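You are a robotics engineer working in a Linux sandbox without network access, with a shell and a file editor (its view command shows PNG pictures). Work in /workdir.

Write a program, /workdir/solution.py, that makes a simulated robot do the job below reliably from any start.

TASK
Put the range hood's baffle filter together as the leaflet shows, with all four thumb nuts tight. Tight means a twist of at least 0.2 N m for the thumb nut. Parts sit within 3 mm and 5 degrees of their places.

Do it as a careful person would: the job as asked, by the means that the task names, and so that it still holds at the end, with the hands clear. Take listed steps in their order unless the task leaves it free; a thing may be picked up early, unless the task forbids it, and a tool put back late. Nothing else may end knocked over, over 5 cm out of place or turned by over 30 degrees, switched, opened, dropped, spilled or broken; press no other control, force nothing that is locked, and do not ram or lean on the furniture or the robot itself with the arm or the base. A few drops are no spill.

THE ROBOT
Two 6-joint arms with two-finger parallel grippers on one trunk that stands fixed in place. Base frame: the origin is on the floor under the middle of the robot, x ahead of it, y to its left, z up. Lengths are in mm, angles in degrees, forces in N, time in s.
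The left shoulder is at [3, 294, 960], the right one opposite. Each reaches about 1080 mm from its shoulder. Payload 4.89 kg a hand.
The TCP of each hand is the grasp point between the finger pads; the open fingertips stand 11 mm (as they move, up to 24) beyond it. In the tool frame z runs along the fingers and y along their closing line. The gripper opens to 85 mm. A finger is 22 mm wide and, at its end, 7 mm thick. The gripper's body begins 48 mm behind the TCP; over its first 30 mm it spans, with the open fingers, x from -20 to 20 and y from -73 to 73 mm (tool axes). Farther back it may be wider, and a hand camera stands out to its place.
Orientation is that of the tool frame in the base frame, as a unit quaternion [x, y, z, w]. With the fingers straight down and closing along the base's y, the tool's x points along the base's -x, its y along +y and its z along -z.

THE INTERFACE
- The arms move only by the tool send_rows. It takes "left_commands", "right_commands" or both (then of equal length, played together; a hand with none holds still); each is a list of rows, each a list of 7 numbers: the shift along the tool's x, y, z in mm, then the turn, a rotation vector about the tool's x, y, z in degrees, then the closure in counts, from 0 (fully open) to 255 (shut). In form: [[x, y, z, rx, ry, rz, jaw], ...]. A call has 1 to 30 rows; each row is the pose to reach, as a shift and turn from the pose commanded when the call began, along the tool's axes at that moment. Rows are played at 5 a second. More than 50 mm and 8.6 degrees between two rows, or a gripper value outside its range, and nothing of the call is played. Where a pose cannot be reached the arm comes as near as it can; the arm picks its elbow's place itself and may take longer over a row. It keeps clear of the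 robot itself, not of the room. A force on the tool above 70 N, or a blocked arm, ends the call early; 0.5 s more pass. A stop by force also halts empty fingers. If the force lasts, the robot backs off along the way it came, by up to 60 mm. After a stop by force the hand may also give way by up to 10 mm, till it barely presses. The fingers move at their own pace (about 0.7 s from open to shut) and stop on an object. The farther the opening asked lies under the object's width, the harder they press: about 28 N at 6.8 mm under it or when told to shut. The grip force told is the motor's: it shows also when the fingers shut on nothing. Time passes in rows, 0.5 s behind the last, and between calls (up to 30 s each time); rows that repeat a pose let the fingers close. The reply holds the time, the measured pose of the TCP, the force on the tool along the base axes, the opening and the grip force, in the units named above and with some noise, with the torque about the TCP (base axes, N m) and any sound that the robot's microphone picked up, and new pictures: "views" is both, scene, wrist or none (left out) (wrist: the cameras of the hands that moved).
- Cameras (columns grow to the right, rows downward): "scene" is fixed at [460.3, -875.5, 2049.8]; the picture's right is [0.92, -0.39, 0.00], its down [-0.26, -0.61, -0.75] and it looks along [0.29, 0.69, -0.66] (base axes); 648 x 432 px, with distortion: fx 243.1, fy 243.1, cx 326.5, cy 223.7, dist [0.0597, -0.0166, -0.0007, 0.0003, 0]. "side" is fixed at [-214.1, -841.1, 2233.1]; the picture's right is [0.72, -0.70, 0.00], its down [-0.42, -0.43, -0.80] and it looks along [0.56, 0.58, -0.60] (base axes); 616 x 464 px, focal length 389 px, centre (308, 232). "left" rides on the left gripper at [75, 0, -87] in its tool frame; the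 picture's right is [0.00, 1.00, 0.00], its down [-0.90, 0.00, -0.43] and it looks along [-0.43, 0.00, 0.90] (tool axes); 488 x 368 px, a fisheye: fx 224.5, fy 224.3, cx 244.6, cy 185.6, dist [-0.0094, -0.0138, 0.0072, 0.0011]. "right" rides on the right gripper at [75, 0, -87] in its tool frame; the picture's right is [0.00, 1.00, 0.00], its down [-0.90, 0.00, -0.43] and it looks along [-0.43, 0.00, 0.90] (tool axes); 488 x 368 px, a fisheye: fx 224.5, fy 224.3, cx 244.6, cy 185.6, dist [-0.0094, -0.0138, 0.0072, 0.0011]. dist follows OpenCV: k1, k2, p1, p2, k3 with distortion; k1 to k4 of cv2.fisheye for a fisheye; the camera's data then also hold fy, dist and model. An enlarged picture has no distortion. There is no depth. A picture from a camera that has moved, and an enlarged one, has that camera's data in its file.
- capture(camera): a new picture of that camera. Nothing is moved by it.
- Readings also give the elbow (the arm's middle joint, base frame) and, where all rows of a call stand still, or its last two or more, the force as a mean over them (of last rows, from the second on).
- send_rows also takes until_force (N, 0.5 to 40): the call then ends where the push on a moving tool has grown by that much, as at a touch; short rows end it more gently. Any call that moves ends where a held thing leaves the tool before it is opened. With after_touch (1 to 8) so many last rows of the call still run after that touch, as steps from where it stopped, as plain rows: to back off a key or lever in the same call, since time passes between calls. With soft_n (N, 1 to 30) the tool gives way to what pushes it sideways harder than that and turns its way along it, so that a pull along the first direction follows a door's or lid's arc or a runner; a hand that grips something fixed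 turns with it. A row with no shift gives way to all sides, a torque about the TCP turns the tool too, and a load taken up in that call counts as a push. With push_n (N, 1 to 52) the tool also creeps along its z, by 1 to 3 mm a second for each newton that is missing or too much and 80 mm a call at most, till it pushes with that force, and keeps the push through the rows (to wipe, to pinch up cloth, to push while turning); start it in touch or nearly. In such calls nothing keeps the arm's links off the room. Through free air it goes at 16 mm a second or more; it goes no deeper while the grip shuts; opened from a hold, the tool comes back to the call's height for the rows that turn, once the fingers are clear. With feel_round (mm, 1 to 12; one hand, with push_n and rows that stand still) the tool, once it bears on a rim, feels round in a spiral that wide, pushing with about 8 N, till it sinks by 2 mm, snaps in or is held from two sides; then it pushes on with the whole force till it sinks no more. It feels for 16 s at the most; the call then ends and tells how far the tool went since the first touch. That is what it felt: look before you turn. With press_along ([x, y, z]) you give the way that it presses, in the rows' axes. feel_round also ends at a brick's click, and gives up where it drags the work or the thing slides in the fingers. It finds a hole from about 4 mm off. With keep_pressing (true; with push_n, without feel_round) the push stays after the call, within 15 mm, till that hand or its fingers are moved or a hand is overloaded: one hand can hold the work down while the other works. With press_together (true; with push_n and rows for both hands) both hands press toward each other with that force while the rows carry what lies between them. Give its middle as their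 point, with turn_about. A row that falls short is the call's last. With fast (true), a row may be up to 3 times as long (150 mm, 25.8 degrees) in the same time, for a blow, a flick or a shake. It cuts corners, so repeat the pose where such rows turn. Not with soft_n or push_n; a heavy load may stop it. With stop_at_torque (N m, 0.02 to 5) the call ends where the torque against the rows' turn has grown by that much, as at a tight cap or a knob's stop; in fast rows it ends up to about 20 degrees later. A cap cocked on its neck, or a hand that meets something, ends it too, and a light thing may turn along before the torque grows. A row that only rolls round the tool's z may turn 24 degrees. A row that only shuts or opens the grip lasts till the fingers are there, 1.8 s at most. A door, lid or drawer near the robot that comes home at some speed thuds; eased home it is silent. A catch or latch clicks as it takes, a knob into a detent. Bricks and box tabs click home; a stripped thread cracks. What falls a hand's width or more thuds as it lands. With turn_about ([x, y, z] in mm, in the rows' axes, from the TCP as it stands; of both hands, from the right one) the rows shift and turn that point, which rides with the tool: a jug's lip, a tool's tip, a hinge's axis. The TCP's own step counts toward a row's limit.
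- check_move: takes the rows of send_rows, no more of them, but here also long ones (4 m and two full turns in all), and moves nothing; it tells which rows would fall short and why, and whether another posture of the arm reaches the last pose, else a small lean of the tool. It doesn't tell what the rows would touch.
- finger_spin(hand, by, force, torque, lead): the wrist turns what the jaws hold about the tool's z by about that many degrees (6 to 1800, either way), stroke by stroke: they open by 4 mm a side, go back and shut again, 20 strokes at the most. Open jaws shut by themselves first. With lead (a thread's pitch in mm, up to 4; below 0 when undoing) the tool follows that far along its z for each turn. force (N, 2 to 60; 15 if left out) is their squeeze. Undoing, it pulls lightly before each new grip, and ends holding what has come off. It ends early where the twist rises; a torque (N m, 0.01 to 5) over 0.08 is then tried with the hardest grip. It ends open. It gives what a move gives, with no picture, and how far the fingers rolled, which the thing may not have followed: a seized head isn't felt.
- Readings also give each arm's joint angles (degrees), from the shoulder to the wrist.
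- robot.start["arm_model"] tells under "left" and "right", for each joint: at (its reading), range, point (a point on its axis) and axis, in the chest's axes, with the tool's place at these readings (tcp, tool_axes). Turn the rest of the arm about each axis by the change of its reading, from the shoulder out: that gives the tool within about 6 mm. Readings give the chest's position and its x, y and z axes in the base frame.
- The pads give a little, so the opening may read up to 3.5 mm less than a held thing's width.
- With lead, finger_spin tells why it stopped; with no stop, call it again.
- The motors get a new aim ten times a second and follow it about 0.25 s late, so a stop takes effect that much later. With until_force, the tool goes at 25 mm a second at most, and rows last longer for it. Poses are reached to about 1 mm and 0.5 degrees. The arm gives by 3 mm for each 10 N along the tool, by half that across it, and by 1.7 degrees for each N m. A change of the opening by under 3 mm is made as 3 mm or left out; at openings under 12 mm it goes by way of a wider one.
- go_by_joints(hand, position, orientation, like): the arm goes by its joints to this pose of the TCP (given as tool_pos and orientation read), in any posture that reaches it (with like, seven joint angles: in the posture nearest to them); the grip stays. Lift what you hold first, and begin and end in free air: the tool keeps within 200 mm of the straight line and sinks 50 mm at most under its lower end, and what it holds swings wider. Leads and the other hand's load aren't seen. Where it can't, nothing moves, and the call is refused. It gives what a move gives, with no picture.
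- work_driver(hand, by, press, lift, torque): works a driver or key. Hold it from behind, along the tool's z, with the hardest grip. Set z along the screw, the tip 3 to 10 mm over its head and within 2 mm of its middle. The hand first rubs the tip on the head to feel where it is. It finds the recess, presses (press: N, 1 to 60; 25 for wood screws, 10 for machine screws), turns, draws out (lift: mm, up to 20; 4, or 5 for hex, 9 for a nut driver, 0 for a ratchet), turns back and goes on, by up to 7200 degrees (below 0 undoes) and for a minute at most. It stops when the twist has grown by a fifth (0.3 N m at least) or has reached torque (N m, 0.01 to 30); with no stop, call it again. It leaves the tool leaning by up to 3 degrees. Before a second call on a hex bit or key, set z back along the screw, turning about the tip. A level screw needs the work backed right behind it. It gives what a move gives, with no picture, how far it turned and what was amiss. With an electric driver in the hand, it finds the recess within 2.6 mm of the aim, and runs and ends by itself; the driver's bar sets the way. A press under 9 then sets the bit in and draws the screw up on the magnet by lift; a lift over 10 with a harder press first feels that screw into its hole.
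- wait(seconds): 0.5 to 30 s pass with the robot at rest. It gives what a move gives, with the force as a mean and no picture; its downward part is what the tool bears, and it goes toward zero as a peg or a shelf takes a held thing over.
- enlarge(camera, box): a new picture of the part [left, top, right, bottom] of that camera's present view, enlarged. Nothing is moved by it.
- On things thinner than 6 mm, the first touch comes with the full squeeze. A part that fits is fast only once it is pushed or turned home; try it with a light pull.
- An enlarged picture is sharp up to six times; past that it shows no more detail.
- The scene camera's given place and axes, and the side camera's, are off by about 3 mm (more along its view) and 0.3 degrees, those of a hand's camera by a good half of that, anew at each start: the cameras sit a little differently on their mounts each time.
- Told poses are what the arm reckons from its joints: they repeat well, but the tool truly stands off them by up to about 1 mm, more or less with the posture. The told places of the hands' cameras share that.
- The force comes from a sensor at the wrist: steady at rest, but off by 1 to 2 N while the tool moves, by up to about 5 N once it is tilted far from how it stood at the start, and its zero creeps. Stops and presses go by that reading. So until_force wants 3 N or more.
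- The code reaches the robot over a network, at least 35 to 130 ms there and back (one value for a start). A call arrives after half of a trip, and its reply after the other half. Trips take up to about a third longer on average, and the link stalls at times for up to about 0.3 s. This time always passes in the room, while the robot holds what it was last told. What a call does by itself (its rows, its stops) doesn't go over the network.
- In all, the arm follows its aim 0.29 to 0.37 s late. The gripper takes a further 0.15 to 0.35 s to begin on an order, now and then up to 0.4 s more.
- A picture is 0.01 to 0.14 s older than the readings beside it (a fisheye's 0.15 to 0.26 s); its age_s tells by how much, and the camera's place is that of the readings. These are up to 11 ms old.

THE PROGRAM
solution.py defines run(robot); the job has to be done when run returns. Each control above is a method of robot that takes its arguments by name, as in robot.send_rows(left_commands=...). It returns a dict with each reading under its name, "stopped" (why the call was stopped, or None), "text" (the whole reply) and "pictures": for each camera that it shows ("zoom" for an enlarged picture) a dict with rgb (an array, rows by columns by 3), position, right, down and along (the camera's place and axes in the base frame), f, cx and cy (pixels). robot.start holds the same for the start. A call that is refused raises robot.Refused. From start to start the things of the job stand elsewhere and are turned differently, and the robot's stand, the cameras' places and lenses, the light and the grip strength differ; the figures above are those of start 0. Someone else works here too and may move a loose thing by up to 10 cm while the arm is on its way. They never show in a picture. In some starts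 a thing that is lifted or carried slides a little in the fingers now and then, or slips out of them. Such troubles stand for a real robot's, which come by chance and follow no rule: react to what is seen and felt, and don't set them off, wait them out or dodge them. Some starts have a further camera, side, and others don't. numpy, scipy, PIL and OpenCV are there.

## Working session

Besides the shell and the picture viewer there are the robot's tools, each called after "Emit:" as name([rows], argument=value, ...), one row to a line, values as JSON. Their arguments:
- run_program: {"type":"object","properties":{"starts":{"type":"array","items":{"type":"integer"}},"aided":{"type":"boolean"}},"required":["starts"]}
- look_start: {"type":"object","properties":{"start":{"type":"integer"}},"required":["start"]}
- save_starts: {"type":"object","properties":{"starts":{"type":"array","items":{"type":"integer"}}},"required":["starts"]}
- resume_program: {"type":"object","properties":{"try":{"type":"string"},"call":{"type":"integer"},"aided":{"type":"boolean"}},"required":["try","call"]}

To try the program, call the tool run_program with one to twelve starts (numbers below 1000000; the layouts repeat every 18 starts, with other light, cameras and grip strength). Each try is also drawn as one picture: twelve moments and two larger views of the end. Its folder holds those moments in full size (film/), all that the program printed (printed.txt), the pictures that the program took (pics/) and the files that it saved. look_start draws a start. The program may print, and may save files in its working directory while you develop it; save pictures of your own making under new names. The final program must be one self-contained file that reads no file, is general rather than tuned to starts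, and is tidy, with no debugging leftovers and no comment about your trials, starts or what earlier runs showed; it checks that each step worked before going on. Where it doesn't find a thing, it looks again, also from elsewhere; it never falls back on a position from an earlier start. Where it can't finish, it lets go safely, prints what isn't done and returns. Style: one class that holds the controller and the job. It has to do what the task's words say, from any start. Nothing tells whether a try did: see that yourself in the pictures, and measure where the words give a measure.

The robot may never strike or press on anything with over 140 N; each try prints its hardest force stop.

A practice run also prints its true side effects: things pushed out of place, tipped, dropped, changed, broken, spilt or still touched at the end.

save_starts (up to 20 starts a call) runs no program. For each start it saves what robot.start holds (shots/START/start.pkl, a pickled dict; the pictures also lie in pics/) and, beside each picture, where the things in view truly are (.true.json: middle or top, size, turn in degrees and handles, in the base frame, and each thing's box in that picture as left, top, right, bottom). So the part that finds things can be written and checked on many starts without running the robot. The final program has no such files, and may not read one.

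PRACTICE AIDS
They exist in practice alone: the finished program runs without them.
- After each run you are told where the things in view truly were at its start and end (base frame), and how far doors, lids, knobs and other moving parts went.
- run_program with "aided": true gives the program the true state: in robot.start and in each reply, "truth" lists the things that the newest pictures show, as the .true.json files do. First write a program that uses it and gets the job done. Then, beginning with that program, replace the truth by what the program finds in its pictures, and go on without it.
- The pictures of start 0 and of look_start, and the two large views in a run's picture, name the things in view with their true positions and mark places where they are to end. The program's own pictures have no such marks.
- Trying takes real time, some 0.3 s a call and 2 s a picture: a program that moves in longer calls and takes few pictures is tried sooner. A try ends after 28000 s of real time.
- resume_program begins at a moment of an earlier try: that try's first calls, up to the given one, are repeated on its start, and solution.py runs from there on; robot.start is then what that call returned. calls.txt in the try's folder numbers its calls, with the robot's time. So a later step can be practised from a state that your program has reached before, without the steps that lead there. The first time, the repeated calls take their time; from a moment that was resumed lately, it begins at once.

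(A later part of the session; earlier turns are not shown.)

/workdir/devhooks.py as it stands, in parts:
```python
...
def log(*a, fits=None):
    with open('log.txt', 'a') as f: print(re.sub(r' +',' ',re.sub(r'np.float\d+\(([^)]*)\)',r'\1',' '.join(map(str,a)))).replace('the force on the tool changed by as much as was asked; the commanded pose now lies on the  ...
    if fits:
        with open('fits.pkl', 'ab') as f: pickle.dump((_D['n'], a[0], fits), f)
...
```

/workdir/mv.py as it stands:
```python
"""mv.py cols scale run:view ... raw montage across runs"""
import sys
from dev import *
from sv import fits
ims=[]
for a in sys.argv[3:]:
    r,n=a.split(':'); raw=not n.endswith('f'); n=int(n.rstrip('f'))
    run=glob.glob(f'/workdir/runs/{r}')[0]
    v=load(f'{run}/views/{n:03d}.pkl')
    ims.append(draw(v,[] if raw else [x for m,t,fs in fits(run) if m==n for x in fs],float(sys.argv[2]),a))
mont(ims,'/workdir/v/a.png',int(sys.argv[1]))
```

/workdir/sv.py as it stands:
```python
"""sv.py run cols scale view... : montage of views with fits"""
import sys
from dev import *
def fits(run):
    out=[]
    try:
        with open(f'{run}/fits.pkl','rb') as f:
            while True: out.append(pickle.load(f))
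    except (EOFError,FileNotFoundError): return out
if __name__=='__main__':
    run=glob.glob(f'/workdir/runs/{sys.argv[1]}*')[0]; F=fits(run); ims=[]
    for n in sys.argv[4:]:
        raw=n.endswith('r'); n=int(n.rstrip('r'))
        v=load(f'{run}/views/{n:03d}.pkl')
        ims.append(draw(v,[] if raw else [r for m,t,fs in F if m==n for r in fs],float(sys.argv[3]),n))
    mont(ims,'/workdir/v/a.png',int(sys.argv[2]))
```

Emit:
run_program(starts=[36,37,39,40,43,44,46,47,48,50,51,52], aided=true)

```text
start 36: the program ran to its end; ended at 1833 s after 640 calls; force stops 0; side effects: none; picture: runs/026_start36/film.png
truly, at the start (base frame, mm): filter frame middle [856.0, -181.0, 763.0], turned 95.0 degrees; grease trough middle [698.0, -3.0, 747.0], turned -93.0 degrees; grease trough middle [710.0, 62.0, 747.0], turned -92.0 degrees; grease trough middle [720.0, 152.0, 747.0], turned -116.0 degrees; grease trough middle [883.0, 4.0, 747.0], turned -82.0 degrees; grease trough middle [858.0, 134.0, 747.0], turned 165.0 degrees; baffle cover middle [738.0, -364.0, 747.0], turned -91.0 degrees; baffle cover middle [695.0, -428.0, 747.0], turned -85.0 degrees; baffle cover middle [785.0, -562.0, 747.0], turned -81.0 degrees; baffle cover middle [888.0, -428.0, 747.0], turned -95.0 degrees; clamp bar middle [622.0, -185.0, 744.0], turned -89.0 degrees; clamp bar middle [701.0, -177.0, 744.0], turned -83.0 degrees; thumb nut middle [710.0, -486.0, 748.0], turned 149.0 degrees; thumb nut middle [645.0, -546.0, 748.0], turned -91.0 degrees; thumb nut middle [956.0, -596.0, 748.0], turned 23.0 degrees; thumb nut middle [949.0, -513.0, 748.0], turned -76.0 degrees
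truly, at the end (base frame, mm): filter frame middle [854.0, -182.0, 763.0], turned 95.0 degrees; grease trough middle [862.0, -274.0, 752.0], turned -85.0 degrees; grease trough middle [850.0, -136.0, 752.0], turned -85.0 degrees; grease trough middle [853.0, -182.0, 752.0], turned -85.0 degrees; grease trough middle [857.0, -227.0, 752.0], turned -85.0 degrees; grease trough middle [845.0, -90.0, 752.0], turned 95.0 degrees; baffle cover middle [852.0, -158.0, 760.0], turned -85.0 degrees; baffle cover middle [856.0, -204.0, 760.0], turned -85.0 degrees; baffle cover middle [859.0, -250.0, 760.0], turned -85.0 degrees; baffle cover middle [848.0, -112.0, 760.0], turned -85.0 degrees; clamp bar middle [787.0, -187.0, 771.0], turned -85.0 degrees; clamp bar middle [701.0, -165.0, 748.0], turned -79.0 degrees; thumb nut middle [710.0, -486.0, 748.0], turned 149.0 degrees; thumb nut middle [645.0, -546.0, 748.0], turned -91.0 degrees; thumb nut middle [956.0, -596.0, 748.0], turned 23.0 degrees; thumb nut middle [949.0, -513.0, 748.0], turned -76.0 degrees
Stopped: a bar could not be seated
Not done: 1 x bar, 4 x nut still to be fitted.

start 37: the program ran to its end; ended at 515 s after 196 calls; force stops 0; side effects: none; picture: runs/026_start37/film.png
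truly, at the start (base frame, mm): filter frame middle [812.0, -198.0, 763.0], turned -91.0 degrees; grease trough middle [735.0, 6.0, 747.0], turned -91.0 degrees; grease trough middle [714.0, 101.0, 747.0], turned -101.0 degrees; grease trough middle [677.0, 180.0, 747.0], turned -84.0 degrees; grease trough middle [906.0, 176.0, 747.0], turned -75.0 degrees; grease trough middle [905.0, 82.0, 747.0], turned -95.0 degrees; baffle cover middle [694.0, -386.0, 747.0], turned -88.0 degrees; baffle cover middle [753.0, -477.0, 747.0], turned -115.0 degrees; baffle cover middle [908.0, -382.0, 747.0], turned -82.0 degrees; baffle cover middle [920.0, -593.0, 747.0], turned 91.0 degrees; clamp bar middle [606.0, -98.0, 744.0], turned 88.0 degrees; clamp bar middle [693.0, -183.0, 744.0], turned -90.0 degrees; thumb nut middle [713.0, -560.0, 748.0], turned -18.0 degrees; thumb nut middle [649.0, -296.0, 748.0], turned -14.0 degrees; thumb nut middle [1047.0, -470.0, 748.0], turned 70.0 degrees; thumb nut middle [641.0, -575.0, 748.0], turned -21.0 degrees
truly, at the end (base frame, mm): filter frame middle [812.0, -198.0, 763.0], turned -91.0 degrees; grease trough middle [810.0, -290.0, 752.0], turned -91.0 degrees; grease trough middle [842.0, -6.0, 747.0], turned 79.0 degrees; grease trough middle [811.0, -244.0, 752.0], turned -91.0 degrees; grease trough middle [906.0, 176.0, 747.0], turned -75.0 degrees; grease trough middle [905.0, 82.0, 747.0], turned -95.0 degrees; baffle cover middle [694.0, -386.0, 747.0], turned -88.0 degrees; baffle cover middle [753.0, -477.0, 747.0], turned -115.0 degrees; baffle cover middle [908.0, -382.0, 747.0], turned -82.0 degrees; baffle cover middle [920.0, -593.0, 747.0], turned 91.0 degrees; clamp bar middle [606.0, -98.0, 744.0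], turned 88.0 degrees; clamp bar middle [693.0, -183.0, 744.0], turned -90.0 degrees; thumb nut middle [713.0, -560.0, 748.0], turned -18.0 degrees; thumb nut middle [649.0, -296.0, 748.0], turned -14.0 degrees; thumb nut middle [1047.0, -470.0, 748.0], turned 70.0 degrees; thumb nut middle [641.0, -575.0, 748.0], turned -21.0 degrees
Stopped: a trough could not be seated
Not done: 3 x trough, 4 x cover, 2 x bar, 4 x nut still to be fitted.

start 39: the program ran to its end; ended at 511 s after 118 calls; force stops 0; side effects: none; picture: runs/026_start39/film.png
truly, at the start (base frame, mm): filter frame middle [822.0, -151.0, 763.0], turned -89.0 degrees; grease trough middle [716.0, 29.0, 747.0], turned -83.0 degrees; grease trough middle [716.0, 99.0, 747.0], turned -86.0 degrees; grease trough middle [695.0, 192.0, 747.0], turned -63.0 degrees; grease trough middle [889.0, 44.0, 747.0], turned -96.0 degrees; grease trough middle [924.0, 143.0, 747.0], turned -71.0 degrees; baffle cover middle [690.0, -334.0, 747.0], turned -86.0 degrees; baffle cover middle [700.0, -428.0, 747.0], turned -88.0 degrees; baffle cover middle [875.0, -325.0, 747.0], turned -88.0 degrees; baffle cover middle [896.0, -413.0, 747.0], turned -85.0 degrees; clamp bar middle [633.0, -152.0, 744.0], turned -100.0 degrees; clamp bar middle [708.0, -148.0, 744.0], turned -91.0 degrees; thumb nut middle [639.0, -545.0, 748.0], turned 107.0 degrees; thumb nut middle [929.0, -515.0, 748.0], turned -147.0 degrees; thumb nut middle [822.0, -511.0, 748.0], turned -131.0 degrees; thumb nut middle [717.0, -507.0, 748.0], turned 8.0 degrees
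truly, at the end (base frame, mm): filter frame middle [821.0, -151.0, 763.0], turned -89.0 degrees; grease trough middle [822.0, -243.0, 752.0], turned -89.0 degrees; grease trough middle [801.0, -158.0, 776.0], turned -180.0 degrees; grease trough middle [695.0, 192.0, 747.0], turned -63.0 degrees; grease trough middle [889.0, 44.0, 747.0], turned -96.0 degrees; grease trough middle [924.0, 143.0, 747.0], turned -71.0 degrees; baffle cover middle [690.0, -334.0, 747.0], turned -86.0 degrees; baffle cover middle [700.0, -428.0, 747.0], turned -88.0 degrees; baffle cover middle [875.0, -325.0, 747.0], turned -88.0 degrees; baffle cover middle [896.0, -413.0, 747.0], turned -85.0 degrees; clamp bar middle [633.0, -152.0, 744.0], turned -100.0 degrees; clamp bar middle [708.0, -148.0, 744.0], turned -91.0 degrees; thumb nut middle [639.0, -545.0, 748.0], turned 107.0 degrees; thumb nut middle [929.0, -515.0, 748.0], turned -147.0 degrees; thumb nut middle [822.0, -511.0, 748.0], turned -131.0 degrees; thumb nut middle [717.0, -507.0, 748.0], turned 8.0 degrees
Stopped: a trough that slipped from the fingers was not got back
Not done: 4 x trough, 4 x cover, 2 x bar, 4 x nut still to be fitted.

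start 40: the program ran to its end; ended at 655 s after 180 calls; force stops 0; side effects: none; picture: runs/026_start40/film.png
truly, at the start (base frame, mm): filter frame middle [863.0, -177.0, 763.0], turned -90.0 degrees; grease trough middle [905.0, 155.0, 747.0], turned 117.0 degrees; grease trough middle [695.0, 59.0, 747.0], turned -87.0 degrees; grease trough middle [691.0, 137.0, 747.0], turned -80.0 degrees; grease trough middle [890.0, -5.0, 747.0], turned -88.0 degrees; grease trough middle [970.0, 69.0, 747.0], turned -91.0 degrees; baffle cover middle [716.0, -374.0, 747.0], turned -95.0 degrees; baffle cover middle [708.0, -456.0, 747.0], turned -84.0 degrees; baffle cover middle [886.0, -381.0, 747.0], turned -88.0 degrees; baffle cover middle [909.0, -459.0, 747.0], turned -84.0 degrees; clamp bar middle [748.0, -129.0, 744.0], turned -91.0 degrees; clamp bar middle [666.0, -176.0, 744.0], turned 92.0 degrees; thumb nut middle [1050.0, -478.0, 748.0], turned 41.0 degrees; thumb nut middle [933.0, -586.0, 748.0], turned 132.0 degrees; thumb nut middle [802.0, -577.0, 748.0], turned 117.0 degrees; thumb nut middle [634.0, -518.0, 748.0], turned -150.0 degrees
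truly, at the end (base frame, mm): filter frame middle [862.0, -177.0, 763.0], turned -90.0 degrees; grease trough middle [905.0, 155.0, 747.0], turned 117.0 degrees; grease trough middle [862.0, -269.0, 752.0], turned -90.0 degrees; grease trough middle [861.0, -223.0, 752.0], turned -90.0 degrees; grease trough middle [861.0, -177.0, 752.0], turned -90.0 degrees; grease trough middle [841.0, -27.0, 759.0], turned -90.0 degrees; baffle cover middle [716.0, -374.0, 747.0], turned -95.0 degrees; baffle cover middle [708.0, -456.0, 747.0], turned -84.0 degrees; baffle cover middle [886.0, -381.0, 747.0], turned -88.0 degrees; baffle cover middle [909.0, -459.0, 747.0], turned -84.0 degrees; clamp bar middle [748.0, -129.0, 744.0], turned -91.0 degrees; clamp bar middle [666.0, -176.0, 744.0], turned 92.0 degrees; thumb nut middle [1050.0, -478.0, 748.0], turned 41.0 degrees; thumb nut middle [933.0, -586.0, 748.0], turned 132.0 degrees; thumb nut middle [802.0, -577.0, 748.0], turned 117.0 degrees; thumb nut middle [634.0, -518.0, 748.0], turned -150.0 degrees
Stopped: a trough that slipped from the fingers was not got back
Not done: 2 x trough, 4 x cover, 2 x bar, 4 x nut still to be fitted.

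start 43: the program ran to its end; ended at 1321 s after 363 calls; force stops 0; side effects: none; picture: runs/026_start43/film.png
truly, at the start (base frame, mm): filter frame middle [849.0, -189.0, 763.0], turned -85.0 degrees; grease trough middle [719.0, -6.0, 747.0], turned -90.0 degrees; grease trough middle [747.0, 75.0, 747.0], turned -93.0 degrees; grease trough middle [698.0, 175.0, 747.0], turned -87.0 degrees; grease trough middle [915.0, 20.0, 747.0], turned -85.0 degrees; grease trough middle [928.0, 139.0, 747.0], turned 155.0 degrees; baffle cover middle [700.0, -379.0, 747.0], turned -93.0 degrees; baffle cover middle [646.0, -519.0, 747.0], turned 174.0 degrees; baffle cover middle [875.0, -376.0, 747.0], turned -84.0 degrees; baffle cover middle [876.0, -440.0, 747.0], turned -88.0 degrees; clamp bar middle [629.0, -193.0, 744.0], turned -93.0 degrees; clamp bar middle [707.0, -194.0, 744.0], turned -80.0 degrees; thumb nut middle [954.0, -567.0, 748.0], turned 80.0 degrees; thumb nut middle [844.0, -523.0, 748.0], turned 21.0 degrees; thumb nut middle [923.0, -494.0, 748.0], turned 129.0 degrees; thumb nut middle [723.0, -478.0, 748.0], turned -101.0 degrees
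truly, at the end (base frame, mm): filter frame middle [840.0, -190.0, 763.0], turned -88.0 degrees; grease trough middle [838.0, -197.0, 747.0], turned 175.0 degrees; grease trough middle [743.0, 28.0, 747.0], turned -3.0 degrees; grease trough middle [807.0, -485.0, 747.0], turned -81.0 degrees; grease trough middle [915.0, 20.0, 747.0], turned -85.0 degrees; grease trough middle [928.0, 139.0, 747.0], turned 155.0 degrees; baffle cover middle [700.0, -379.0, 747.0], turned -93.0 degrees; baffle cover middle [646.0, -519.0, 747.0], turned 174.0 degrees; baffle cover middle [875.0, -376.0, 747.0], turned -84.0 degrees; baffle cover middle [876.0, -434.0, 747.0], turned -87.0 degrees; clamp bar middle [629.0, -193.0, 744.0], turned -93.0 degrees; clamp bar middle [707.0, -194.0, 744.0], turned -80.0 degrees; thumb nut middle [954.0, -567.0, 748.0], turned 80.0 degrees; thumb nut middle [849.0, -528.0, 748.0], turned 68.0 degrees; thumb nut middle [923.0, -494.0, 748.0], turned 129.0 degrees; thumb nut middle [717.0, -471.0, 748.0], turned -96.0 degrees
Stopped: a trough that slipped from the fingers was not got back
Not done: 5 x trough, 4 x cover, 2 x bar, 4 x nut still to be fitted.

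start 44: the program ran to its end; ended at 1040 s after 373 calls; force stops 0; side effects: none; picture: runs/026_start44/film.png
truly, at the start (base frame, mm): filter frame middle [817.0, -149.0, 763.0], turned -91.0 degrees; grease trough middle [683.0, 47.0, 747.0], turned -98.0 degrees; grease trough middle [710.0, 112.0, 747.0], turned -92.0 degrees; grease trough middle [889.0, 178.0, 747.0], turned 78.0 degrees; grease trough middle [861.0, 36.0, 747.0], turned -84.0 degrees; grease trough middle [890.0, 105.0, 747.0], turned -93.0 degrees; baffle cover middle [719.0, -322.0, 747.0], turned -89.0 degrees; baffle cover middle [748.0, -426.0, 747.0], turned -100.0 degrees; baffle cover middle [914.0, -333.0, 747.0], turned -94.0 degrees; baffle cover middle [974.0, -418.0, 747.0], turned -103.0 degrees; clamp bar middle [638.0, -133.0, 744.0], turned -87.0 degrees; clamp bar middle [701.0, -143.0, 744.0], turned -88.0 degrees; thumb nut middle [636.0, -397.0, 748.0], turned 88.0 degrees; thumb nut middle [735.0, -506.0, 748.0], turned 124.0 degrees; thumb nut middle [792.0, -536.0, 748.0], turned -55.0 degrees; thumb nut middle [861.0, -497.0, 748.0], turned -96.0 degrees
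truly, at the end (base frame, mm): filter frame middle [816.0, -149.0, 763.0], turned -91.0 degrees; grease trough middle [814.0, -241.0, 752.0], turned -91.0 degrees; grease trough middle [815.0, -195.0, 752.0], turned -91.0 degrees; grease trough middle [819.0, -57.0, 752.0], turned 89.0 degrees; grease trough middle [816.0, -149.0, 752.0], turned -91.0 degrees; grease trough middle [818.0, -104.0, 752.0], turned -91.0 degrees; baffle cover middle [816.0, -126.0, 759.0], turned -91.0 degrees; baffle cover middle [815.0, -172.0, 759.0], turned -92.0 degrees; baffle cover middle [817.0, -79.0, 760.0], turned -91.0 degrees; baffle cover middle [814.0, -218.0, 759.0], turned -91.0 degrees; clamp bar middle [748.0, -147.0, 771.0], turned -91.0 degrees; clamp bar middle [884.0, -150.0, 771.0], turned -91.0 degrees; thumb nut middle [636.0, -397.0, 748.0], turned 88.0 degrees; thumb nut middle [735.0, -506.0, 748.0], turned 124.0 degrees; thumb nut middle [792.0, -536.0, 748.0], turned -55.0 degrees; thumb nut middle [861.0, -497.0, 748.0], turned -96.0 degrees
Not done: 4 x nut still to be fitted.

start 46: the program ran to its end; ended at 1249 s after 414 calls; force stops 0; side effects: none; picture: runs/026_start46/film.png
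truly, at the start (base frame, mm): filter frame middle [817.0, -190.0, 763.0], turned -89.0 degrees; grease trough middle [716.0, 0.0, 747.0], turned -96.0 degrees; grease trough middle [712.0, 74.0, 747.0], turned -88.0 degrees; grease trough middle [660.0, 180.0, 747.0], turned -42.0 degrees; grease trough middle [890.0, -5.0, 747.0], turned -88.0 degrees; grease trough middle [894.0, 96.0, 747.0], turned 66.0 degrees; baffle cover middle [720.0, -387.0, 747.0], turned -79.0 degrees; baffle cover middle [687.0, -516.0, 747.0], turned -154.0 degrees; baffle cover middle [890.0, -375.0, 747.0], turned -88.0 degrees; baffle cover middle [907.0, -525.0, 747.0], turned -11.0 degrees; clamp bar middle [619.0, -200.0, 744.0], turned -86.0 degrees; clamp bar middle [696.0, -196.0, 744.0], turned -92.0 degrees; thumb nut middle [831.0, -547.0, 748.0], turned -171.0 degrees; thumb nut middle [839.0, -604.0, 748.0], turned -162.0 degrees; thumb nut middle [992.0, -501.0, 748.0], turned -36.0 degrees; thumb nut middle [1064.0, -413.0, 748.0], turned 127.0 degrees
truly, at the end (base frame, mm): filter frame middle [816.0, -190.0, 763.0], turned -89.0 degrees; grease trough middle [816.0, -282.0, 752.0], turned -89.0 degrees; grease trough middle [816.0, -236.0, 752.0], turned -89.0 degrees; grease trough middle [815.0, -145.0, 752.0], turned -90.0 degrees; grease trough middle [815.0, -190.0, 752.0], turned -89.0 degrees; grease trough middle [816.0, -98.0, 752.0], turned 91.0 degrees; baffle cover middle [816.0, -168.0, 760.0], turned -90.0 degrees; baffle cover middle [816.0, -214.0, 760.0], turned -89.0 degrees; baffle cover middle [815.0, -122.0, 760.0], turned -90.0 degrees; baffle cover middle [816.0, -259.0, 760.0], turned -89.0 degrees; clamp bar middle [718.0, -199.0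, 744.0], turned -93.0 degrees; clamp bar middle [748.0, -191.0, 771.0], turned -89.0 degrees; thumb nut middle [831.0, -547.0, 748.0], turned -171.0 degrees; thumb nut middle [839.0, -604.0, 748.0], turned -162.0 degrees; thumb nut middle [992.0, -501.0, 748.0], turned -36.0 degrees; thumb nut middle [1064.0, -413.0, 748.0], turned 127.0 degrees
Stopped: a bar could not be seated
Not done: 1 x bar, 4 x nut still to be fitted.

start 47: the program ran to its end; ended at 1100 s after 346 calls; force stops 0; side effects: none; picture: runs/026_start47/film.png
truly, at the start (base frame, mm): filter frame middle [804.0, -193.0, 763.0], turned -85.0 degrees; grease trough middle [696.0, -4.0, 747.0], turned -88.0 degrees; grease trough middle [740.0, 89.0, 747.0], turned -96.0 degrees; grease trough middle [742.0, 182.0, 747.0], turned -104.0 degrees; grease trough middle [893.0, -7.0, 747.0], turned -93.0 degrees; grease trough middle [979.0, 127.0, 747.0], turned 106.0 degrees; baffle cover middle [710.0, -375.0, 747.0], turned -91.0 degrees; baffle cover middle [759.0, -486.0, 747.0], turned -84.0 degrees; baffle cover middle [898.0, -382.0, 747.0], turned -97.0 degrees; baffle cover middle [950.0, -507.0, 747.0], turned 85.0 degrees; clamp bar middle [654.0, -194.0, 744.0], turned -92.0 degrees; clamp bar middle [601.0, -232.0, 744.0], turned -93.0 degrees; thumb nut middle [634.0, -434.0, 748.0], turned -112.0 degrees; thumb nut middle [853.0, -586.0, 748.0], turned -25.0 degrees; thumb nut middle [729.0, -564.0, 748.0], turned 75.0 degrees; thumb nut middle [1069.0, -565.0, 748.0], turned 76.0 degrees
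truly, at the end (base frame, mm): filter frame middle [803.0, -193.0, 763.0], turned -85.0 degrees; grease trough middle [811.0, -285.0, 752.0], turned -85.0 degrees; grease trough middle [806.0, -239.0, 752.0], turned -85.0 degrees; grease trough middle [799.0, -147.0, 752.0], turned -85.0 degrees; grease trough middle [802.0, -193.0, 752.0], turned -85.0 degrees; grease trough middle [794.0, -102.0, 752.0], turned 95.0 degrees; baffle cover middle [796.0, -123.0, 760.0], turned -85.0 degrees; baffle cover middle [788.0, -372.0, 747.0], turned 96.0 degrees; baffle cover middle [801.0, -170.0, 760.0], turned -85.0 degrees; baffle cover middle [950.0, -507.0, 747.0], turned 85.0 degrees; clamp bar middle [654.0, -194.0, 744.0], turned -92.0 degrees; clamp bar middle [601.0, -232.0, 744.0], turned -93.0 degrees; thumb nut middle [634.0, -434.0, 748.0], turned -112.0 degrees; thumb nut middle [853.0, -586.0, 748.0], turned -25.0 degrees; thumb nut middle [729.0, -564.0, 748.0], turned 75.0 degrees; thumb nut middle [1069.0, -565.0, 748.0], turned 76.0 degrees
Stopped: a cover that slipped from the fingers was not got back
Not done: 2 x cover, 2 x bar, 4 x nut still to be fitted.

start 48: the program ran to its end; ended at 1288 s after 426 calls; force stops 0; side effects: none; picture: runs/026_start48/film.png
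truly, at the start (base frame, mm): filter frame middle [823.0, -187.0, 763.0], turned -91.0 degrees; grease trough middle [710.0, -5.0, 747.0], turned -89.0 degrees; grease trough middle [710.0, 62.0, 747.0], turned -92.0 degrees; grease trough middle [700.0, 151.0, 747.0], turned -84.0 degrees; grease trough middle [907.0, -3.0, 747.0], turned -100.0 degrees; grease trough middle [919.0, 106.0, 747.0], turned 96.0 degrees; baffle cover middle [640.0, -309.0, 747.0], turned -180.0 degrees; baffle cover middle [702.0, -432.0, 747.0], turned -94.0 degrees; baffle cover middle [905.0, -385.0, 747.0], turned -88.0 degrees; baffle cover middle [890.0, -469.0, 747.0], turned -85.0 degrees; clamp bar middle [609.0, -60.0, 744.0], turned -92.0 degrees; clamp bar middle [698.0, -187.0, 744.0], turned -88.0 degrees; thumb nut middle [715.0, -492.0, 748.0], turned -134.0 degrees; thumb nut middle [936.0, -532.0, 748.0], turned -85.0 degrees; thumb nut middle [727.0, -359.0, 748.0], turned -5.0 degrees; thumb nut middle [1033.0, -488.0, 748.0], turned -64.0 degrees
truly, at the end (base frame, mm): filter frame middle [811.0, -188.0, 763.0], turned -94.0 degrees; grease trough middle [819.0, -192.0, 747.0], turned -5.0 degrees; grease trough middle [771.0, 47.0, 747.0], turned -5.0 degrees; grease trough middle [691.0, 48.0, 747.0], turned -5.0 degrees; grease trough middle [907.0, -3.0, 747.0], turned -100.0 degrees; grease trough middle [919.0, 106.0, 747.0], turned 96.0 degrees; baffle cover middle [640.0, -309.0, 747.0], turned -180.0 degrees; baffle cover middle [702.0, -432.0, 747.0], turned -94.0 degrees; baffle cover middle [905.0, -385.0, 747.0], turned -88.0 degrees; baffle cover middle [890.0, -469.0, 747.0], turned -85.0 degrees; clamp bar middle [609.0, -60.0, 744.0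], turned -92.0 degrees; clamp bar middle [698.0, -187.0, 744.0], turned -88.0 degrees; thumb nut middle [715.0, -492.0, 748.0], turned -134.0 degrees; thumb nut middle [936.0, -532.0, 748.0], turned -85.0 degrees; thumb nut middle [727.0, -359.0, 748.0], turned -5.0 degrees; thumb nut middle [1033.0, -488.0, 748.0], turned -64.0 degrees
Stopped: a trough could not be seated
Not done: 5 x trough, 4 x cover, 2 x bar, 4 x nut still to be fitted.

start 50: the program ran to its end; ended at 1342 s after 397 calls; force stops 0; side effects: none; picture: runs/026_start50/film.png
truly, at the start (base frame, mm): filter frame middle [840.0, -190.0, 763.0], turned -80.0 degrees; grease trough middle [685.0, -1.0, 747.0], turned -95.0 degrees; grease trough middle [678.0, 66.0, 747.0], turned -92.0 degrees; grease trough middle [685.0, 191.0, 747.0], turned -86.0 degrees; grease trough middle [934.0, 148.0, 747.0], turned -70.0 degrees; grease trough middle [878.0, -1.0, 747.0], turned -93.0 degrees; baffle cover middle [689.0, -379.0, 747.0], turned -92.0 degrees; baffle cover middle [709.0, -486.0, 747.0], turned 137.0 degrees; baffle cover middle [897.0, -376.0, 747.0], turned -91.0 degrees; baffle cover middle [961.0, -456.0, 747.0], turned -67.0 degrees; clamp bar middle [649.0, -187.0, 744.0], turned -95.0 degrees; clamp bar middle [701.0, -176.0, 744.0], turned -88.0 degrees; thumb nut middle [848.0, -580.0, 748.0], turned 87.0 degrees; thumb nut middle [827.0, -497.0, 748.0], turned -53.0 degrees; thumb nut middle [746.0, -591.0, 748.0], turned 10.0 degrees; thumb nut middle [902.0, -564.0, 748.0], turned -143.0 degrees
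truly, at the end (base frame, mm): filter frame middle [830.0, -192.0, 763.0], turned -83.0 degrees; grease trough middle [842.0, -189.0, 747.0], turned -174.0 degrees; grease trough middle [745.0, 33.0, 747.0], turned -175.0 degrees; grease trough middle [685.0, 191.0, 747.0], turned -86.0 degrees; grease trough middle [934.0, 148.0, 747.0], turned -70.0 degrees; grease trough middle [824.0, 33.0, 747.0], turned 4.0 degrees; baffle cover middle [689.0, -379.0, 747.0], turned -92.0 degrees; baffle cover middle [709.0, -486.0, 747.0], turned 137.0 degrees; baffle cover middle [897.0, -376.0, 747.0], turned -91.0 degrees; baffle cover middle [961.0, -456.0, 747.0], turned -67.0 degrees; clamp bar middle [649.0, -187.0, 744.0], turned -95.0 degrees; clamp bar middle [701.0, -176.0, 744.0], turned -88.0 degrees; thumb nut middle [848.0, -580.0, 748.0], turned 87.0 degrees; thumb nut middle [827.0, -497.0, 748.0], turned -53.0 degrees; thumb nut middle [746.0, -591.0, 748.0], turned 10.0 degrees; thumb nut middle [902.0, -564.0, 748.0], turned -143.0 degrees
Stopped: a trough that slipped from the fingers was not got back
Not done: 5 x trough, 4 x cover, 2 x bar, 4 x nut still to be fitted.

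start 51: the program ran to its end; ended at 935 s after 280 calls; force stops 0; side effects: none; picture: runs/026_start51/film.png
truly, at the start (base frame, mm): filter frame middle [820.0, -181.0, 763.0], turned -92.0 degrees; grease trough middle [684.0, -8.0, 747.0], turned -89.0 degrees; grease trough middle [719.0, 150.0, 747.0], turned -162.0 degrees; grease trough middle [935.0, 168.0, 747.0], turned 98.0 degrees; grease trough middle [890.0, -5.0, 747.0], turned -88.0 degrees; grease trough middle [954.0, 62.0, 747.0], turned -100.0 degrees; baffle cover middle [720.0, -385.0, 747.0], turned -92.0 degrees; baffle cover middle [679.0, -446.0, 747.0], turned -94.0 degrees; baffle cover middle [671.0, -521.0, 747.0], turned -76.0 degrees; baffle cover middle [856.0, -485.0, 747.0], turned -85.0 degrees; clamp bar middle [632.0, -198.0, 744.0], turned -86.0 degrees; clamp bar middle [694.0, -203.0, 744.0], turned -90.0 degrees; thumb nut middle [758.0, -594.0, 748.0], turned -135.0 degrees; thumb nut middle [937.0, -543.0, 748.0], turned -178.0 degrees; thumb nut middle [693.0, -593.0, 748.0], turned 83.0 degrees; thumb nut middle [921.0, -403.0, 748.0], turned 122.0 degrees
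truly, at the end (base frame, mm): filter frame middle [818.0, -181.0, 763.0], turned -93.0 degrees; grease trough middle [818.0, -181.0, 752.0], turned -93.0 degrees; grease trough middle [817.0, -226.0, 752.0], turned -93.0 degrees; grease trough middle [823.0, -88.0, 752.0], turned 87.0 degrees; grease trough middle [814.0, -273.0, 752.0], turned -93.0 degrees; grease trough middle [821.0, -134.0, 752.0], turned -93.0 degrees; baffle cover middle [788.0, -369.0, 747.0], turned 90.0 degrees; baffle cover middle [822.0, -111.0, 760.0], turned -93.0 degrees; baffle cover middle [671.0, -521.0, 747.0], turned -76.0 degrees; baffle cover middle [824.0, -208.0, 770.0], turned -94.0 degrees; clamp bar middle [632.0, -198.0, 744.0], turned -86.0 degrees; clamp bar middle [710.0, -113.0, 744.0], turned -92.0 degrees; thumb nut middle [758.0, -594.0, 748.0], turned -135.0 degrees; thumb nut middle [937.0, -543.0, 748.0], turned -178.0 degrees; thumb nut middle [693.0, -593.0, 748.0], turned 83.0 degrees; thumb nut middle [921.0, -403.0, 748.0], turned 122.0 degrees
Stopped: a cover that slipped from the fingers was not got back
Not done: 3 x cover, 2 x bar, 4 x nut still to be fitted.

start 52: the program ran to its end; ended at 759 s after 216 calls; force stops 0; side effects: none; picture: runs/026_start52/film.png
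truly, at the start (base frame, mm): filter frame middle [820.0, -194.0, 763.0], turned -99.0 degrees; grease trough middle [686.0, -7.0, 747.0], turned -93.0 degrees; grease trough middle [719.0, 55.0, 747.0], turned -91.0 degrees; grease trough middle [782.0, 169.0, 747.0], turned 54.0 degrees; grease trough middle [895.0, -5.0, 747.0], turned -88.0 degrees; grease trough middle [901.0, 71.0, 747.0], turned -90.0 degrees; baffle cover middle [700.0, -394.0, 747.0], turned -94.0 degrees; baffle cover middle [762.0, -498.0, 747.0], turned -93.0 degrees; baffle cover middle [962.0, -384.0, 747.0], turned -93.0 degrees; baffle cover middle [682.0, -588.0, 747.0], turned 86.0 degrees; clamp bar middle [628.0, -200.0, 744.0], turned -93.0 degrees; clamp bar middle [685.0, -191.0, 744.0], turned -92.0 degrees; thumb nut middle [946.0, -595.0, 748.0], turned -95.0 degrees; thumb nut middle [996.0, -444.0, 748.0], turned 105.0 degrees; thumb nut middle [895.0, -526.0, 748.0], turned -41.0 degrees; thumb nut middle [655.0, -479.0, 748.0], turned -175.0 degrees
truly, at the end (base frame, mm): filter frame middle [820.0, -194.0, 763.0], turned -99.0 degrees; grease trough middle [805.0, -285.0, 752.0], turned -99.0 degrees; grease trough middle [812.0, -239.0, 752.0], turned -99.0 degrees; grease trough middle [782.0, 169.0, 747.0], turned 54.0 degrees; grease trough middle [820.0, -193.0, 752.0], turned -100.0 degrees; grease trough middle [848.0, -104.0, 775.0], turned -9.0 degrees; baffle cover middle [700.0, -394.0, 747.0], turned -94.0 degrees; baffle cover middle [762.0, -498.0, 747.0], turned -93.0 degrees; baffle cover middle [962.0, -384.0, 747.0], turned -93.0 degrees; baffle cover middle [682.0, -588.0, 747.0], turned 86.0 degrees; clamp bar middle [628.0, -200.0,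 744.0], turned -93.0 degrees; clamp bar middle [685.0, -191.0, 744.0], turned -92.0 degrees; thumb nut middle [946.0, -595.0, 748.0], turned -95.0 degrees; thumb nut middle [996.0, -444.0, 748.0], turned 105.0 degrees; thumb nut middle [895.0, -526.0, 748.0], turned -41.0 degrees; thumb nut middle [655.0, -479.0, 748.0], turned -175.0 degrees
Stopped: a trough that slipped from the fingers was not got back
Not done: 2 x trough, 4 x cover, 2 x bar, 4 x nut still to be fitted.
```

```bash
cd /workdir && python3 - <<'EOF'
import glob,pickle,re
for run in sorted(glob.glob('runs/026*')):
    print(run[-7:],end=': ')
    L=open(run+'/log.txt').read().split('\n'); view=0;first=False
    for l in L:
        w=l.split()
        if not w: continue
        if w[0]=='view': view=int(w[1])
        if w[0]=='CHECKPOINT': print('|'+w[1],end=' ')
        if l.startswith('NOTE recover'): first=True
        if l.startswith('NOTE truth'):
            m=re.match(r'NOTE truth \[(.*)\] (\S+) (\S+) err (\S+)',l)
            if first and m: print(f"[v{view} z{float(m.group(1).split(',')[2]):.0f} t{m.group(3)} e{m.group(4)}]",end=' ')
            else: print('.',end=' ')
            first=False
        if w[0]=='retrieve': print('R',end=' ')
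        if l.startswith('NOTE noretr'): print('x',end=' ')
        if l.startswith('NOTE nograsp'): print('n',end=' ')
    print()
EOF
```

```text
start36: |0 |1 [v21 z747 t0 e2.7] [v28 z765 t9 e2.0] R n [v38 z764 t9 e1.8] R |2 [v53 z763 t8 e4.1] R |3 [v68 z747 t0 e1.2] n |4 |5 [v92 z770 t7 e1.4] R |6 [v107 z770 t4 e3.0] R |7 |8 [v134 z747 t0 e1.1] |9 [v148 z744 t0 e1.2] [v154 z748 t90 e93.0] n [v163 z744 t180 e1.2] n n n n n n |10 n n n n n n n n n n n n n n 
start37: |0 |1 [v22 z747 t180 e6.4] R x . n n n |2 n n n n n n n n n n n n n n n n n n n 
start39: |0 [v16 z747 t0 e2.7] [v23 z776 t20 e1.5] R |1 [v38 z776 t90 e99] . . . . . 
start40: |0 [v17 z772 t20 e1.2] R |1 [v32 z752 t16 e1.7] R |2 |3 [v53 z759 t53 e99] . . . R x . . 
start43: |0 [v17 z763 t8 e4.0] R n [v90 z747 t0 e88.1] . . . . R [v140 z747 t0 e244.1] . . . . . 
start44: |0 |1 [v21 z747 t0 e1.2] [v28 z777 t44 e99] R |2 [v43 z764 t9 e2.1] R |3 |4 |5 [v70 z768 t10 e1.6] R |6 [v85 z773 t4 e1.1] R |7 |8 |9 [v110 z744 t180 e1.5] |10 
start46: |0 |1 [v22 z770 t13 e3.0] R |2 |3 |4 [v48 z747 t0 e0.8] |5 [v63 z769 t7 e1.1] R |6 [v78 z771 t4 e1.2] R |7 [v93 z752 t15 e0.9] R |8 [v108 z771 t3 e1.6] R |9 |10 [v128 z744 t0 e1.0] 
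start47: |0 [v17 z773 t25 e1.9] R |1 |2 [v37 z770 t25 e1.4] R |3 [v52 z747 t0 e1.1] n |4 [v70 z747 t0 e2.8] |5 [v82 z763 t29 e3.7] R |6 [v97 z772 t19 e2.2] R |7 [v112 z747 t180 e9.4] . . . . . 
start48: |0 [v17 z769 t17 e1.4] R x . R 
start50: |0 [v17 z772 t25 e2.6] R [v136 z747 t0 e223.4] . . . . . 
start51: |0 [v17 z772 t23 e0.9] R n |1 [v34 z767 t14 e110.3] R |2 |3 |4 |5 [v66 z775 t151 e67.2] R |6 [v81 z747 t180 e166.3] . . . . . 
start52: |0 [v17 z775 t10 e1.8] R |1 [v32 z777 t10 e2.3] R |2 [v47 z764 t9 e3.2] R |3 [v61 z747 t0 e2.1] [v68 z775 t90 e92.1] . . . . . 
```

```bash
cd /workdir && grep -E "^(spot|retrieve|pick|slide|NOTE|CHECK)" runs/026_start43/log.txt | cut -c1-150 | head -12; echo; grep -A400 "CHECKPOINT 10" runs/026_start46/log.txt | grep -E "^(spot|retrieve|pick|slide|NOTE|CHECK| under| view| seen bar)" | cut -c1-150 | head -60; echo;  grep -A300 "CHECKPOINT 9" runs/026_start36/log.txt | grep -E "^(spot|retrieve|pick|slide|NOTE|CHECK| under| seen bar| fallen)" | cut -c1-150 | head -50
```

```text
CHECKPOINT 0 clock 64.8 [('cover', 645, -519, 0.97), ('nut', 843, -524, 0.97), ('nut', 924, -495, 0.96), ('nut', 956, -569, 0.94), ('nut', 784, -718, 
pick trough seat [-0. 0. 28.9 -0. 0. 0. ] 0.2 [719.98 -6.14 740.04 0. 0. 0.6 ]
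NOTE drop 12 11
NOTE recover
NOTE truth [856.0, -281.0, 763.0] -84.0 8 err 4.0
retrieve [ 853.7 -283. 785.5 5.6 -3.7 4.6] [-0. 0. 28.9 -0. 0. 0. ] 54.0 -9.0
spot 14.5 [ 853.76 -227.67 740.04 0. 0. 85. ]
pick trough seat [-0. 0. 28.9 -0. 0. 0. ] 0.4 [748.03 74.7 740.04 0. 0. -2.96]
spot 13.7 [ 853.76 -227.67 740.04 0. 0. 85. ]
spot 13.7 [757.76 28.33 740.04 0. 0. 85. ]
pick trough seat [-0. 0. 28.9 -0. 0. 0. ] 4.0 [755.91 27.04 740.04 0. 0. 84.98]
spot 14.6 [ 853.76 -227.67 740.04 0. 0. 85. ]

CHECKPOINT 10 clock 948.7 [('nut', 879, -714, 0.36), ('nut', 1067, -413, 0.92), ('nut', 993, -500, 0.92), ('nut', 832, -549, 0.97), ('nut', 840, -605,
 view 122
 seen bar 0.98 0.68 0.67 [ 619.34 -200.1 740.27 -0. 0. -85.99]
pick bar seat [-46. 0. 25.7 -0. 0. 0. ] 9.4 [ 619.34 -200.1 739.54 0. 0. -85.99]
 view 123
 under 0.67 0.7 [ 0.17 0.07 -0.03 -0. -0.01 -0.06]
 view 124
 under 0.61 0.62 [ 0.1 0.13 -0.05 -0. -0.01 0.01]
 view 125
NOTE drop 3 9
NOTE recover
 view 126
 view 127
 view 128
NOTE truth [718.0, -199.0, 744.0] -93.0 0 err 1.0
 seen bar 0.87 0.49 0.71 [ 717.66 -199.49 739.06 -0.01 0.01 87.42]
 view 129
 seen bar 0.88 0.72 0.74 [ 717.51 -199.34 739.11 -0.01 -0. 87.42]
 view 130
 seen bar 0.74 0.65 0.44 [ 717.57 -199.17 739.38 -0.06 -0.04 87.29]
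 view 131
 seen bar 0.84 0.44 0.6 [ 717.16 -198.87 738.91 -0.02 -0. 87.88]
 view 132
 seen bar 0.75 0.66 0.45 [ 717.6 -199.29 739.5 -0.06 -0.05 87.29]
 view 133
 seen bar 0.84 0.46 0.7 [ 717.74 -199.25 739. -0.01 -0.01 87.47]
 view 134
 seen bar 0.74 0.64 0.44 [ 717.55 -198.95 739.21 -0.06 -0.04 87.31]
 view 135
 seen bar 0.85 0.47 0.67 [ 717.2 -199.21 738.99 -0.02 -0.01 87.68]
 view 136
 seen bar 0.75 0.63 0.45 [ 717.77 -199.21 739.47 -0.06 -0.06 87.31]
 view 137
 seen bar 0.84 0.47 0.7 [ 717.6 -199.18 739.22 -0.01 -0.01 87.54]
 view 138
 seen bar 0.74 0.65 0.44 [ 717.87 -199.4 739.37 -0.06 -0.03 87.28]
 view 139
 seen bar 0.85 0.46 0.68 [ 717.53 -198.73 738.89 -0.02 -0.01 87.69]
 view 140
 seen bar 0.74 0.64 0.45 [ 717.66 -199.38 739.46 -0.06 -0.06 87.31]
 view 141
 seen bar 0.84 0.46 0.69 [ 717.5 -199.4 739.27 -0.01 -0.01 87.47]
 view 142
 seen bar 0.74 0.65 0.45 [ 717.63 -199.33 739.45 -0.06 -0.04 87.3 ]
 view 143
 seen bar 0.85 0.46 0.7 [ 717.71 -199.19 739.46 -0.01 -0.01 87.44]
 view 144
 seen bar 0.74 0.65 0.45 [ 717.77 -199.42 739.57 -0.06 -0.05 87.29]
 view 145
 seen bar 0.84 0.48 0.68 [ 717.34 -199.17 739.66 -0.01 -0.01 87.51]
 view 146
 seen bar 0.74 0.64 0.45 [ 717.76 -198.99 739.23 -0.07 -0.05 87.29]
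 view 147
 seen bar 0.84 0.47 0.7 [ 717.29 -199.48 739.69 -0.01 -0.01 87.53]
 view 148
 seen bar 0.74 0.65 0.44 [ 717.65 -199.26 739.46 -0.06 -0.05 87.3 ]
 view 149
 seen bar 0.85 0.44 0.68 [ 717.41 -199.16 739.03 -0.01 -0.01 87.58]
 view 150
 seen bar 0.74 0.65 0.45 [ 717.7 -199.48 739.38 -0.06 -0.05 87.28]

CHECKPOINT 9 clock 1126.9 [('bar', 623, -185, 0.97), ('nut', 957, -595, 0.87), ('nut', 784, -716, 0.54), ('nut', 646, -546, 0.94), ('nut', 711, -486, 
 seen bar 0.98 0.7 0.76 [ 702.42 -176.68 739.93 0. 0.02 -82.36]
 seen bar 0.96 0.75 0.76 [ 622.22 -184.97 739.63 0.02 0.04 -89.23]
pick bar seat [-46. 0. 25.7 -0. 0. 0. ] 9.3 [ 702.42 -176.68 739.74 0. 0. -82.36]
 under 0.66 0.71 [ 0.01 0.29 -0.05 -0. -0.01 -0.01]
 under 0.64 0.77 [ 0.05 -0.32 -0.04 -0. -0.03 0.16]
NOTE recover
 fallen [ 701.4 -176.1 739.8 -82.9 -1. 0.2] 0.41
NOTE truth [702.0, -177.0, 744.0] -83.0 0 err 1.2
 seen bar 0.98 0.72 0.8 [ 622.54 -184.64 739.51 0.03 -0.01 -89.22]
 seen bar 0.97 0.58 0.76 [ 702.35 -176.82 739.69 0. -0. -82.67]
 seen bar 0.98 0.71 0.75 [ 702.67 -177.05 740.09 0. 0.01 -82.73]
 seen bar 0.96 0.76 0.77 [ 622.24 -184.78 739.64 0.02 0.04 -89.24]
pick bar seat [-46. 0. 25.7 -0. 0. 0. ] 9.3 [ 702.67 -177.05 739.74 0. 0. -82.73]
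 under 0.67 0.73 [-0.37 0.53 -0.05 -0. -0.01 -0.03]
 under 0.61 0.77 [-0.22 -0.22 -0.08 -0. -0.01 0.18]
NOTE recover
 fallen [ 625.1 -182.3 748. -88.6 -5.1 12. ] 0.33
NOTE truth [717.0, -179.0, 748.0] -82.0 90 err 93.0
 fallen [ 711.1 -177.9 748.6 -82.6 -1.7 -35.9] 0.26
 seen bar 0.98 0.73 0.77 [ 622.49 -184.54 739.44 0.03 -0.01 -89.25]
 seen bar 0.91 0.48 0.38 [ 719.55 -184.72 736.2 -0.01 -0. -82.05]
 seen bar 0.86 0.41 0.2 [ 720.64 -178.88 739.51 0. 0.01 -82.21]
 seen bar 0.84 0.77 0.76 [ 622.01 -185.02 739.74 -0. 0.05 -89.23]
pick bar seat [-46. 0. 25.7 -0. 0. 0. ] 9.3 [ 720.64 -178.88 739.74 0. 0. -82.21]
 under 0.42 0.51 [-0.27 0.38 0.02 0. -0.01 0.04]
NOTE nograsp
 seen bar 0.98 0.7 0.7 [ 622.49 -184.83 740.04 0. 0.01 -89.25]
 seen bar 0.77 0.38 0.25 [ 718.65 -169.69 741.51 0.05 -0.08 -82.21]
pick bar seat [-46. 0. 25.7 -0. 0. 0. ] 9.4 [ 622.49 -184.83 739.74 0. 0. -89.25]
 under 0.68 0.74 [-0.16 0.22 -0.04 -0. -0.01 -0. ]
 under 0.64 0.77 [ 0.18 -0.07 -0.05 -0. -0.02 0.12]
NOTE drop 5 6
NOTE recover
 fallen [ 753.4 -188.5 740.4 -86.4 -0.1 9.6] 0.39
NOTE truth [752.0, -189.0, 744.0] -86.0 180 err 1.2
 seen bar 0.89 0.63 0.75 [ 752.69 -188.87 739.67 0.03 -0.01 -86.05]
 seen bar 0.85 0.27 0.25 [ 722.4 -175.18 741.16 0.04 0.01 -81.4 ]
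 seen bar 0.95 0.7 0.79 [ 752.52 -188.88 739.26 -0.01 -0.01 -86.09]
 seen bar 0.84 0.32 0.27 [ 714.43 -174.22 738.92 -0.1 0. -82.07]
 seen bar 0.92 0.55 0.77 [ 753.21 -188.22 740.06 0.06 -0.01 -86. ]
 seen bar 0.76 0.55 0.29 [ 725.01 -176.93 741.26 0.01 -0.01 -82.01]
pick bar seat [-46. 0. 25.7 -0. 0. 0. ] 47.9 [ 725.01 -176.93 739.74 0. 0. -82.01]
 under 0.45 0.5 [-0.99 -1.09 -0. 0. -0.01 -0.15]
NOTE nograsp
 seen bar 0.86 0.44 0.27 [ 725.26 -182.36 739.15 -0.01 -0.01 -81.96]
 seen bar 0.78 0.67 0.74 [ 754.73 -188.62 739.31 0.05 -0.01 -86.09]
pick bar seat [-46. 0. 25.7 -0. 0. 0. ] 62.9 [ 725.26 -182.36 739.74 0. 0. -81.96]
 under 0.42 0.26 [-1.66 3.81 0.01 0. -0.01 -0.08]
NOTE nograsp
```

```bash
cd /workdir && python3 mv.py 4 1.0 026_start37:20 026_start39:36 026_start39:37 026_start40:53 026_start44:28 026_start51:34 026_start51:66 026_start51:81 026_start52:66 026_start52:68 026_start36:154 026_start46:128
```

```text
(no output)
```

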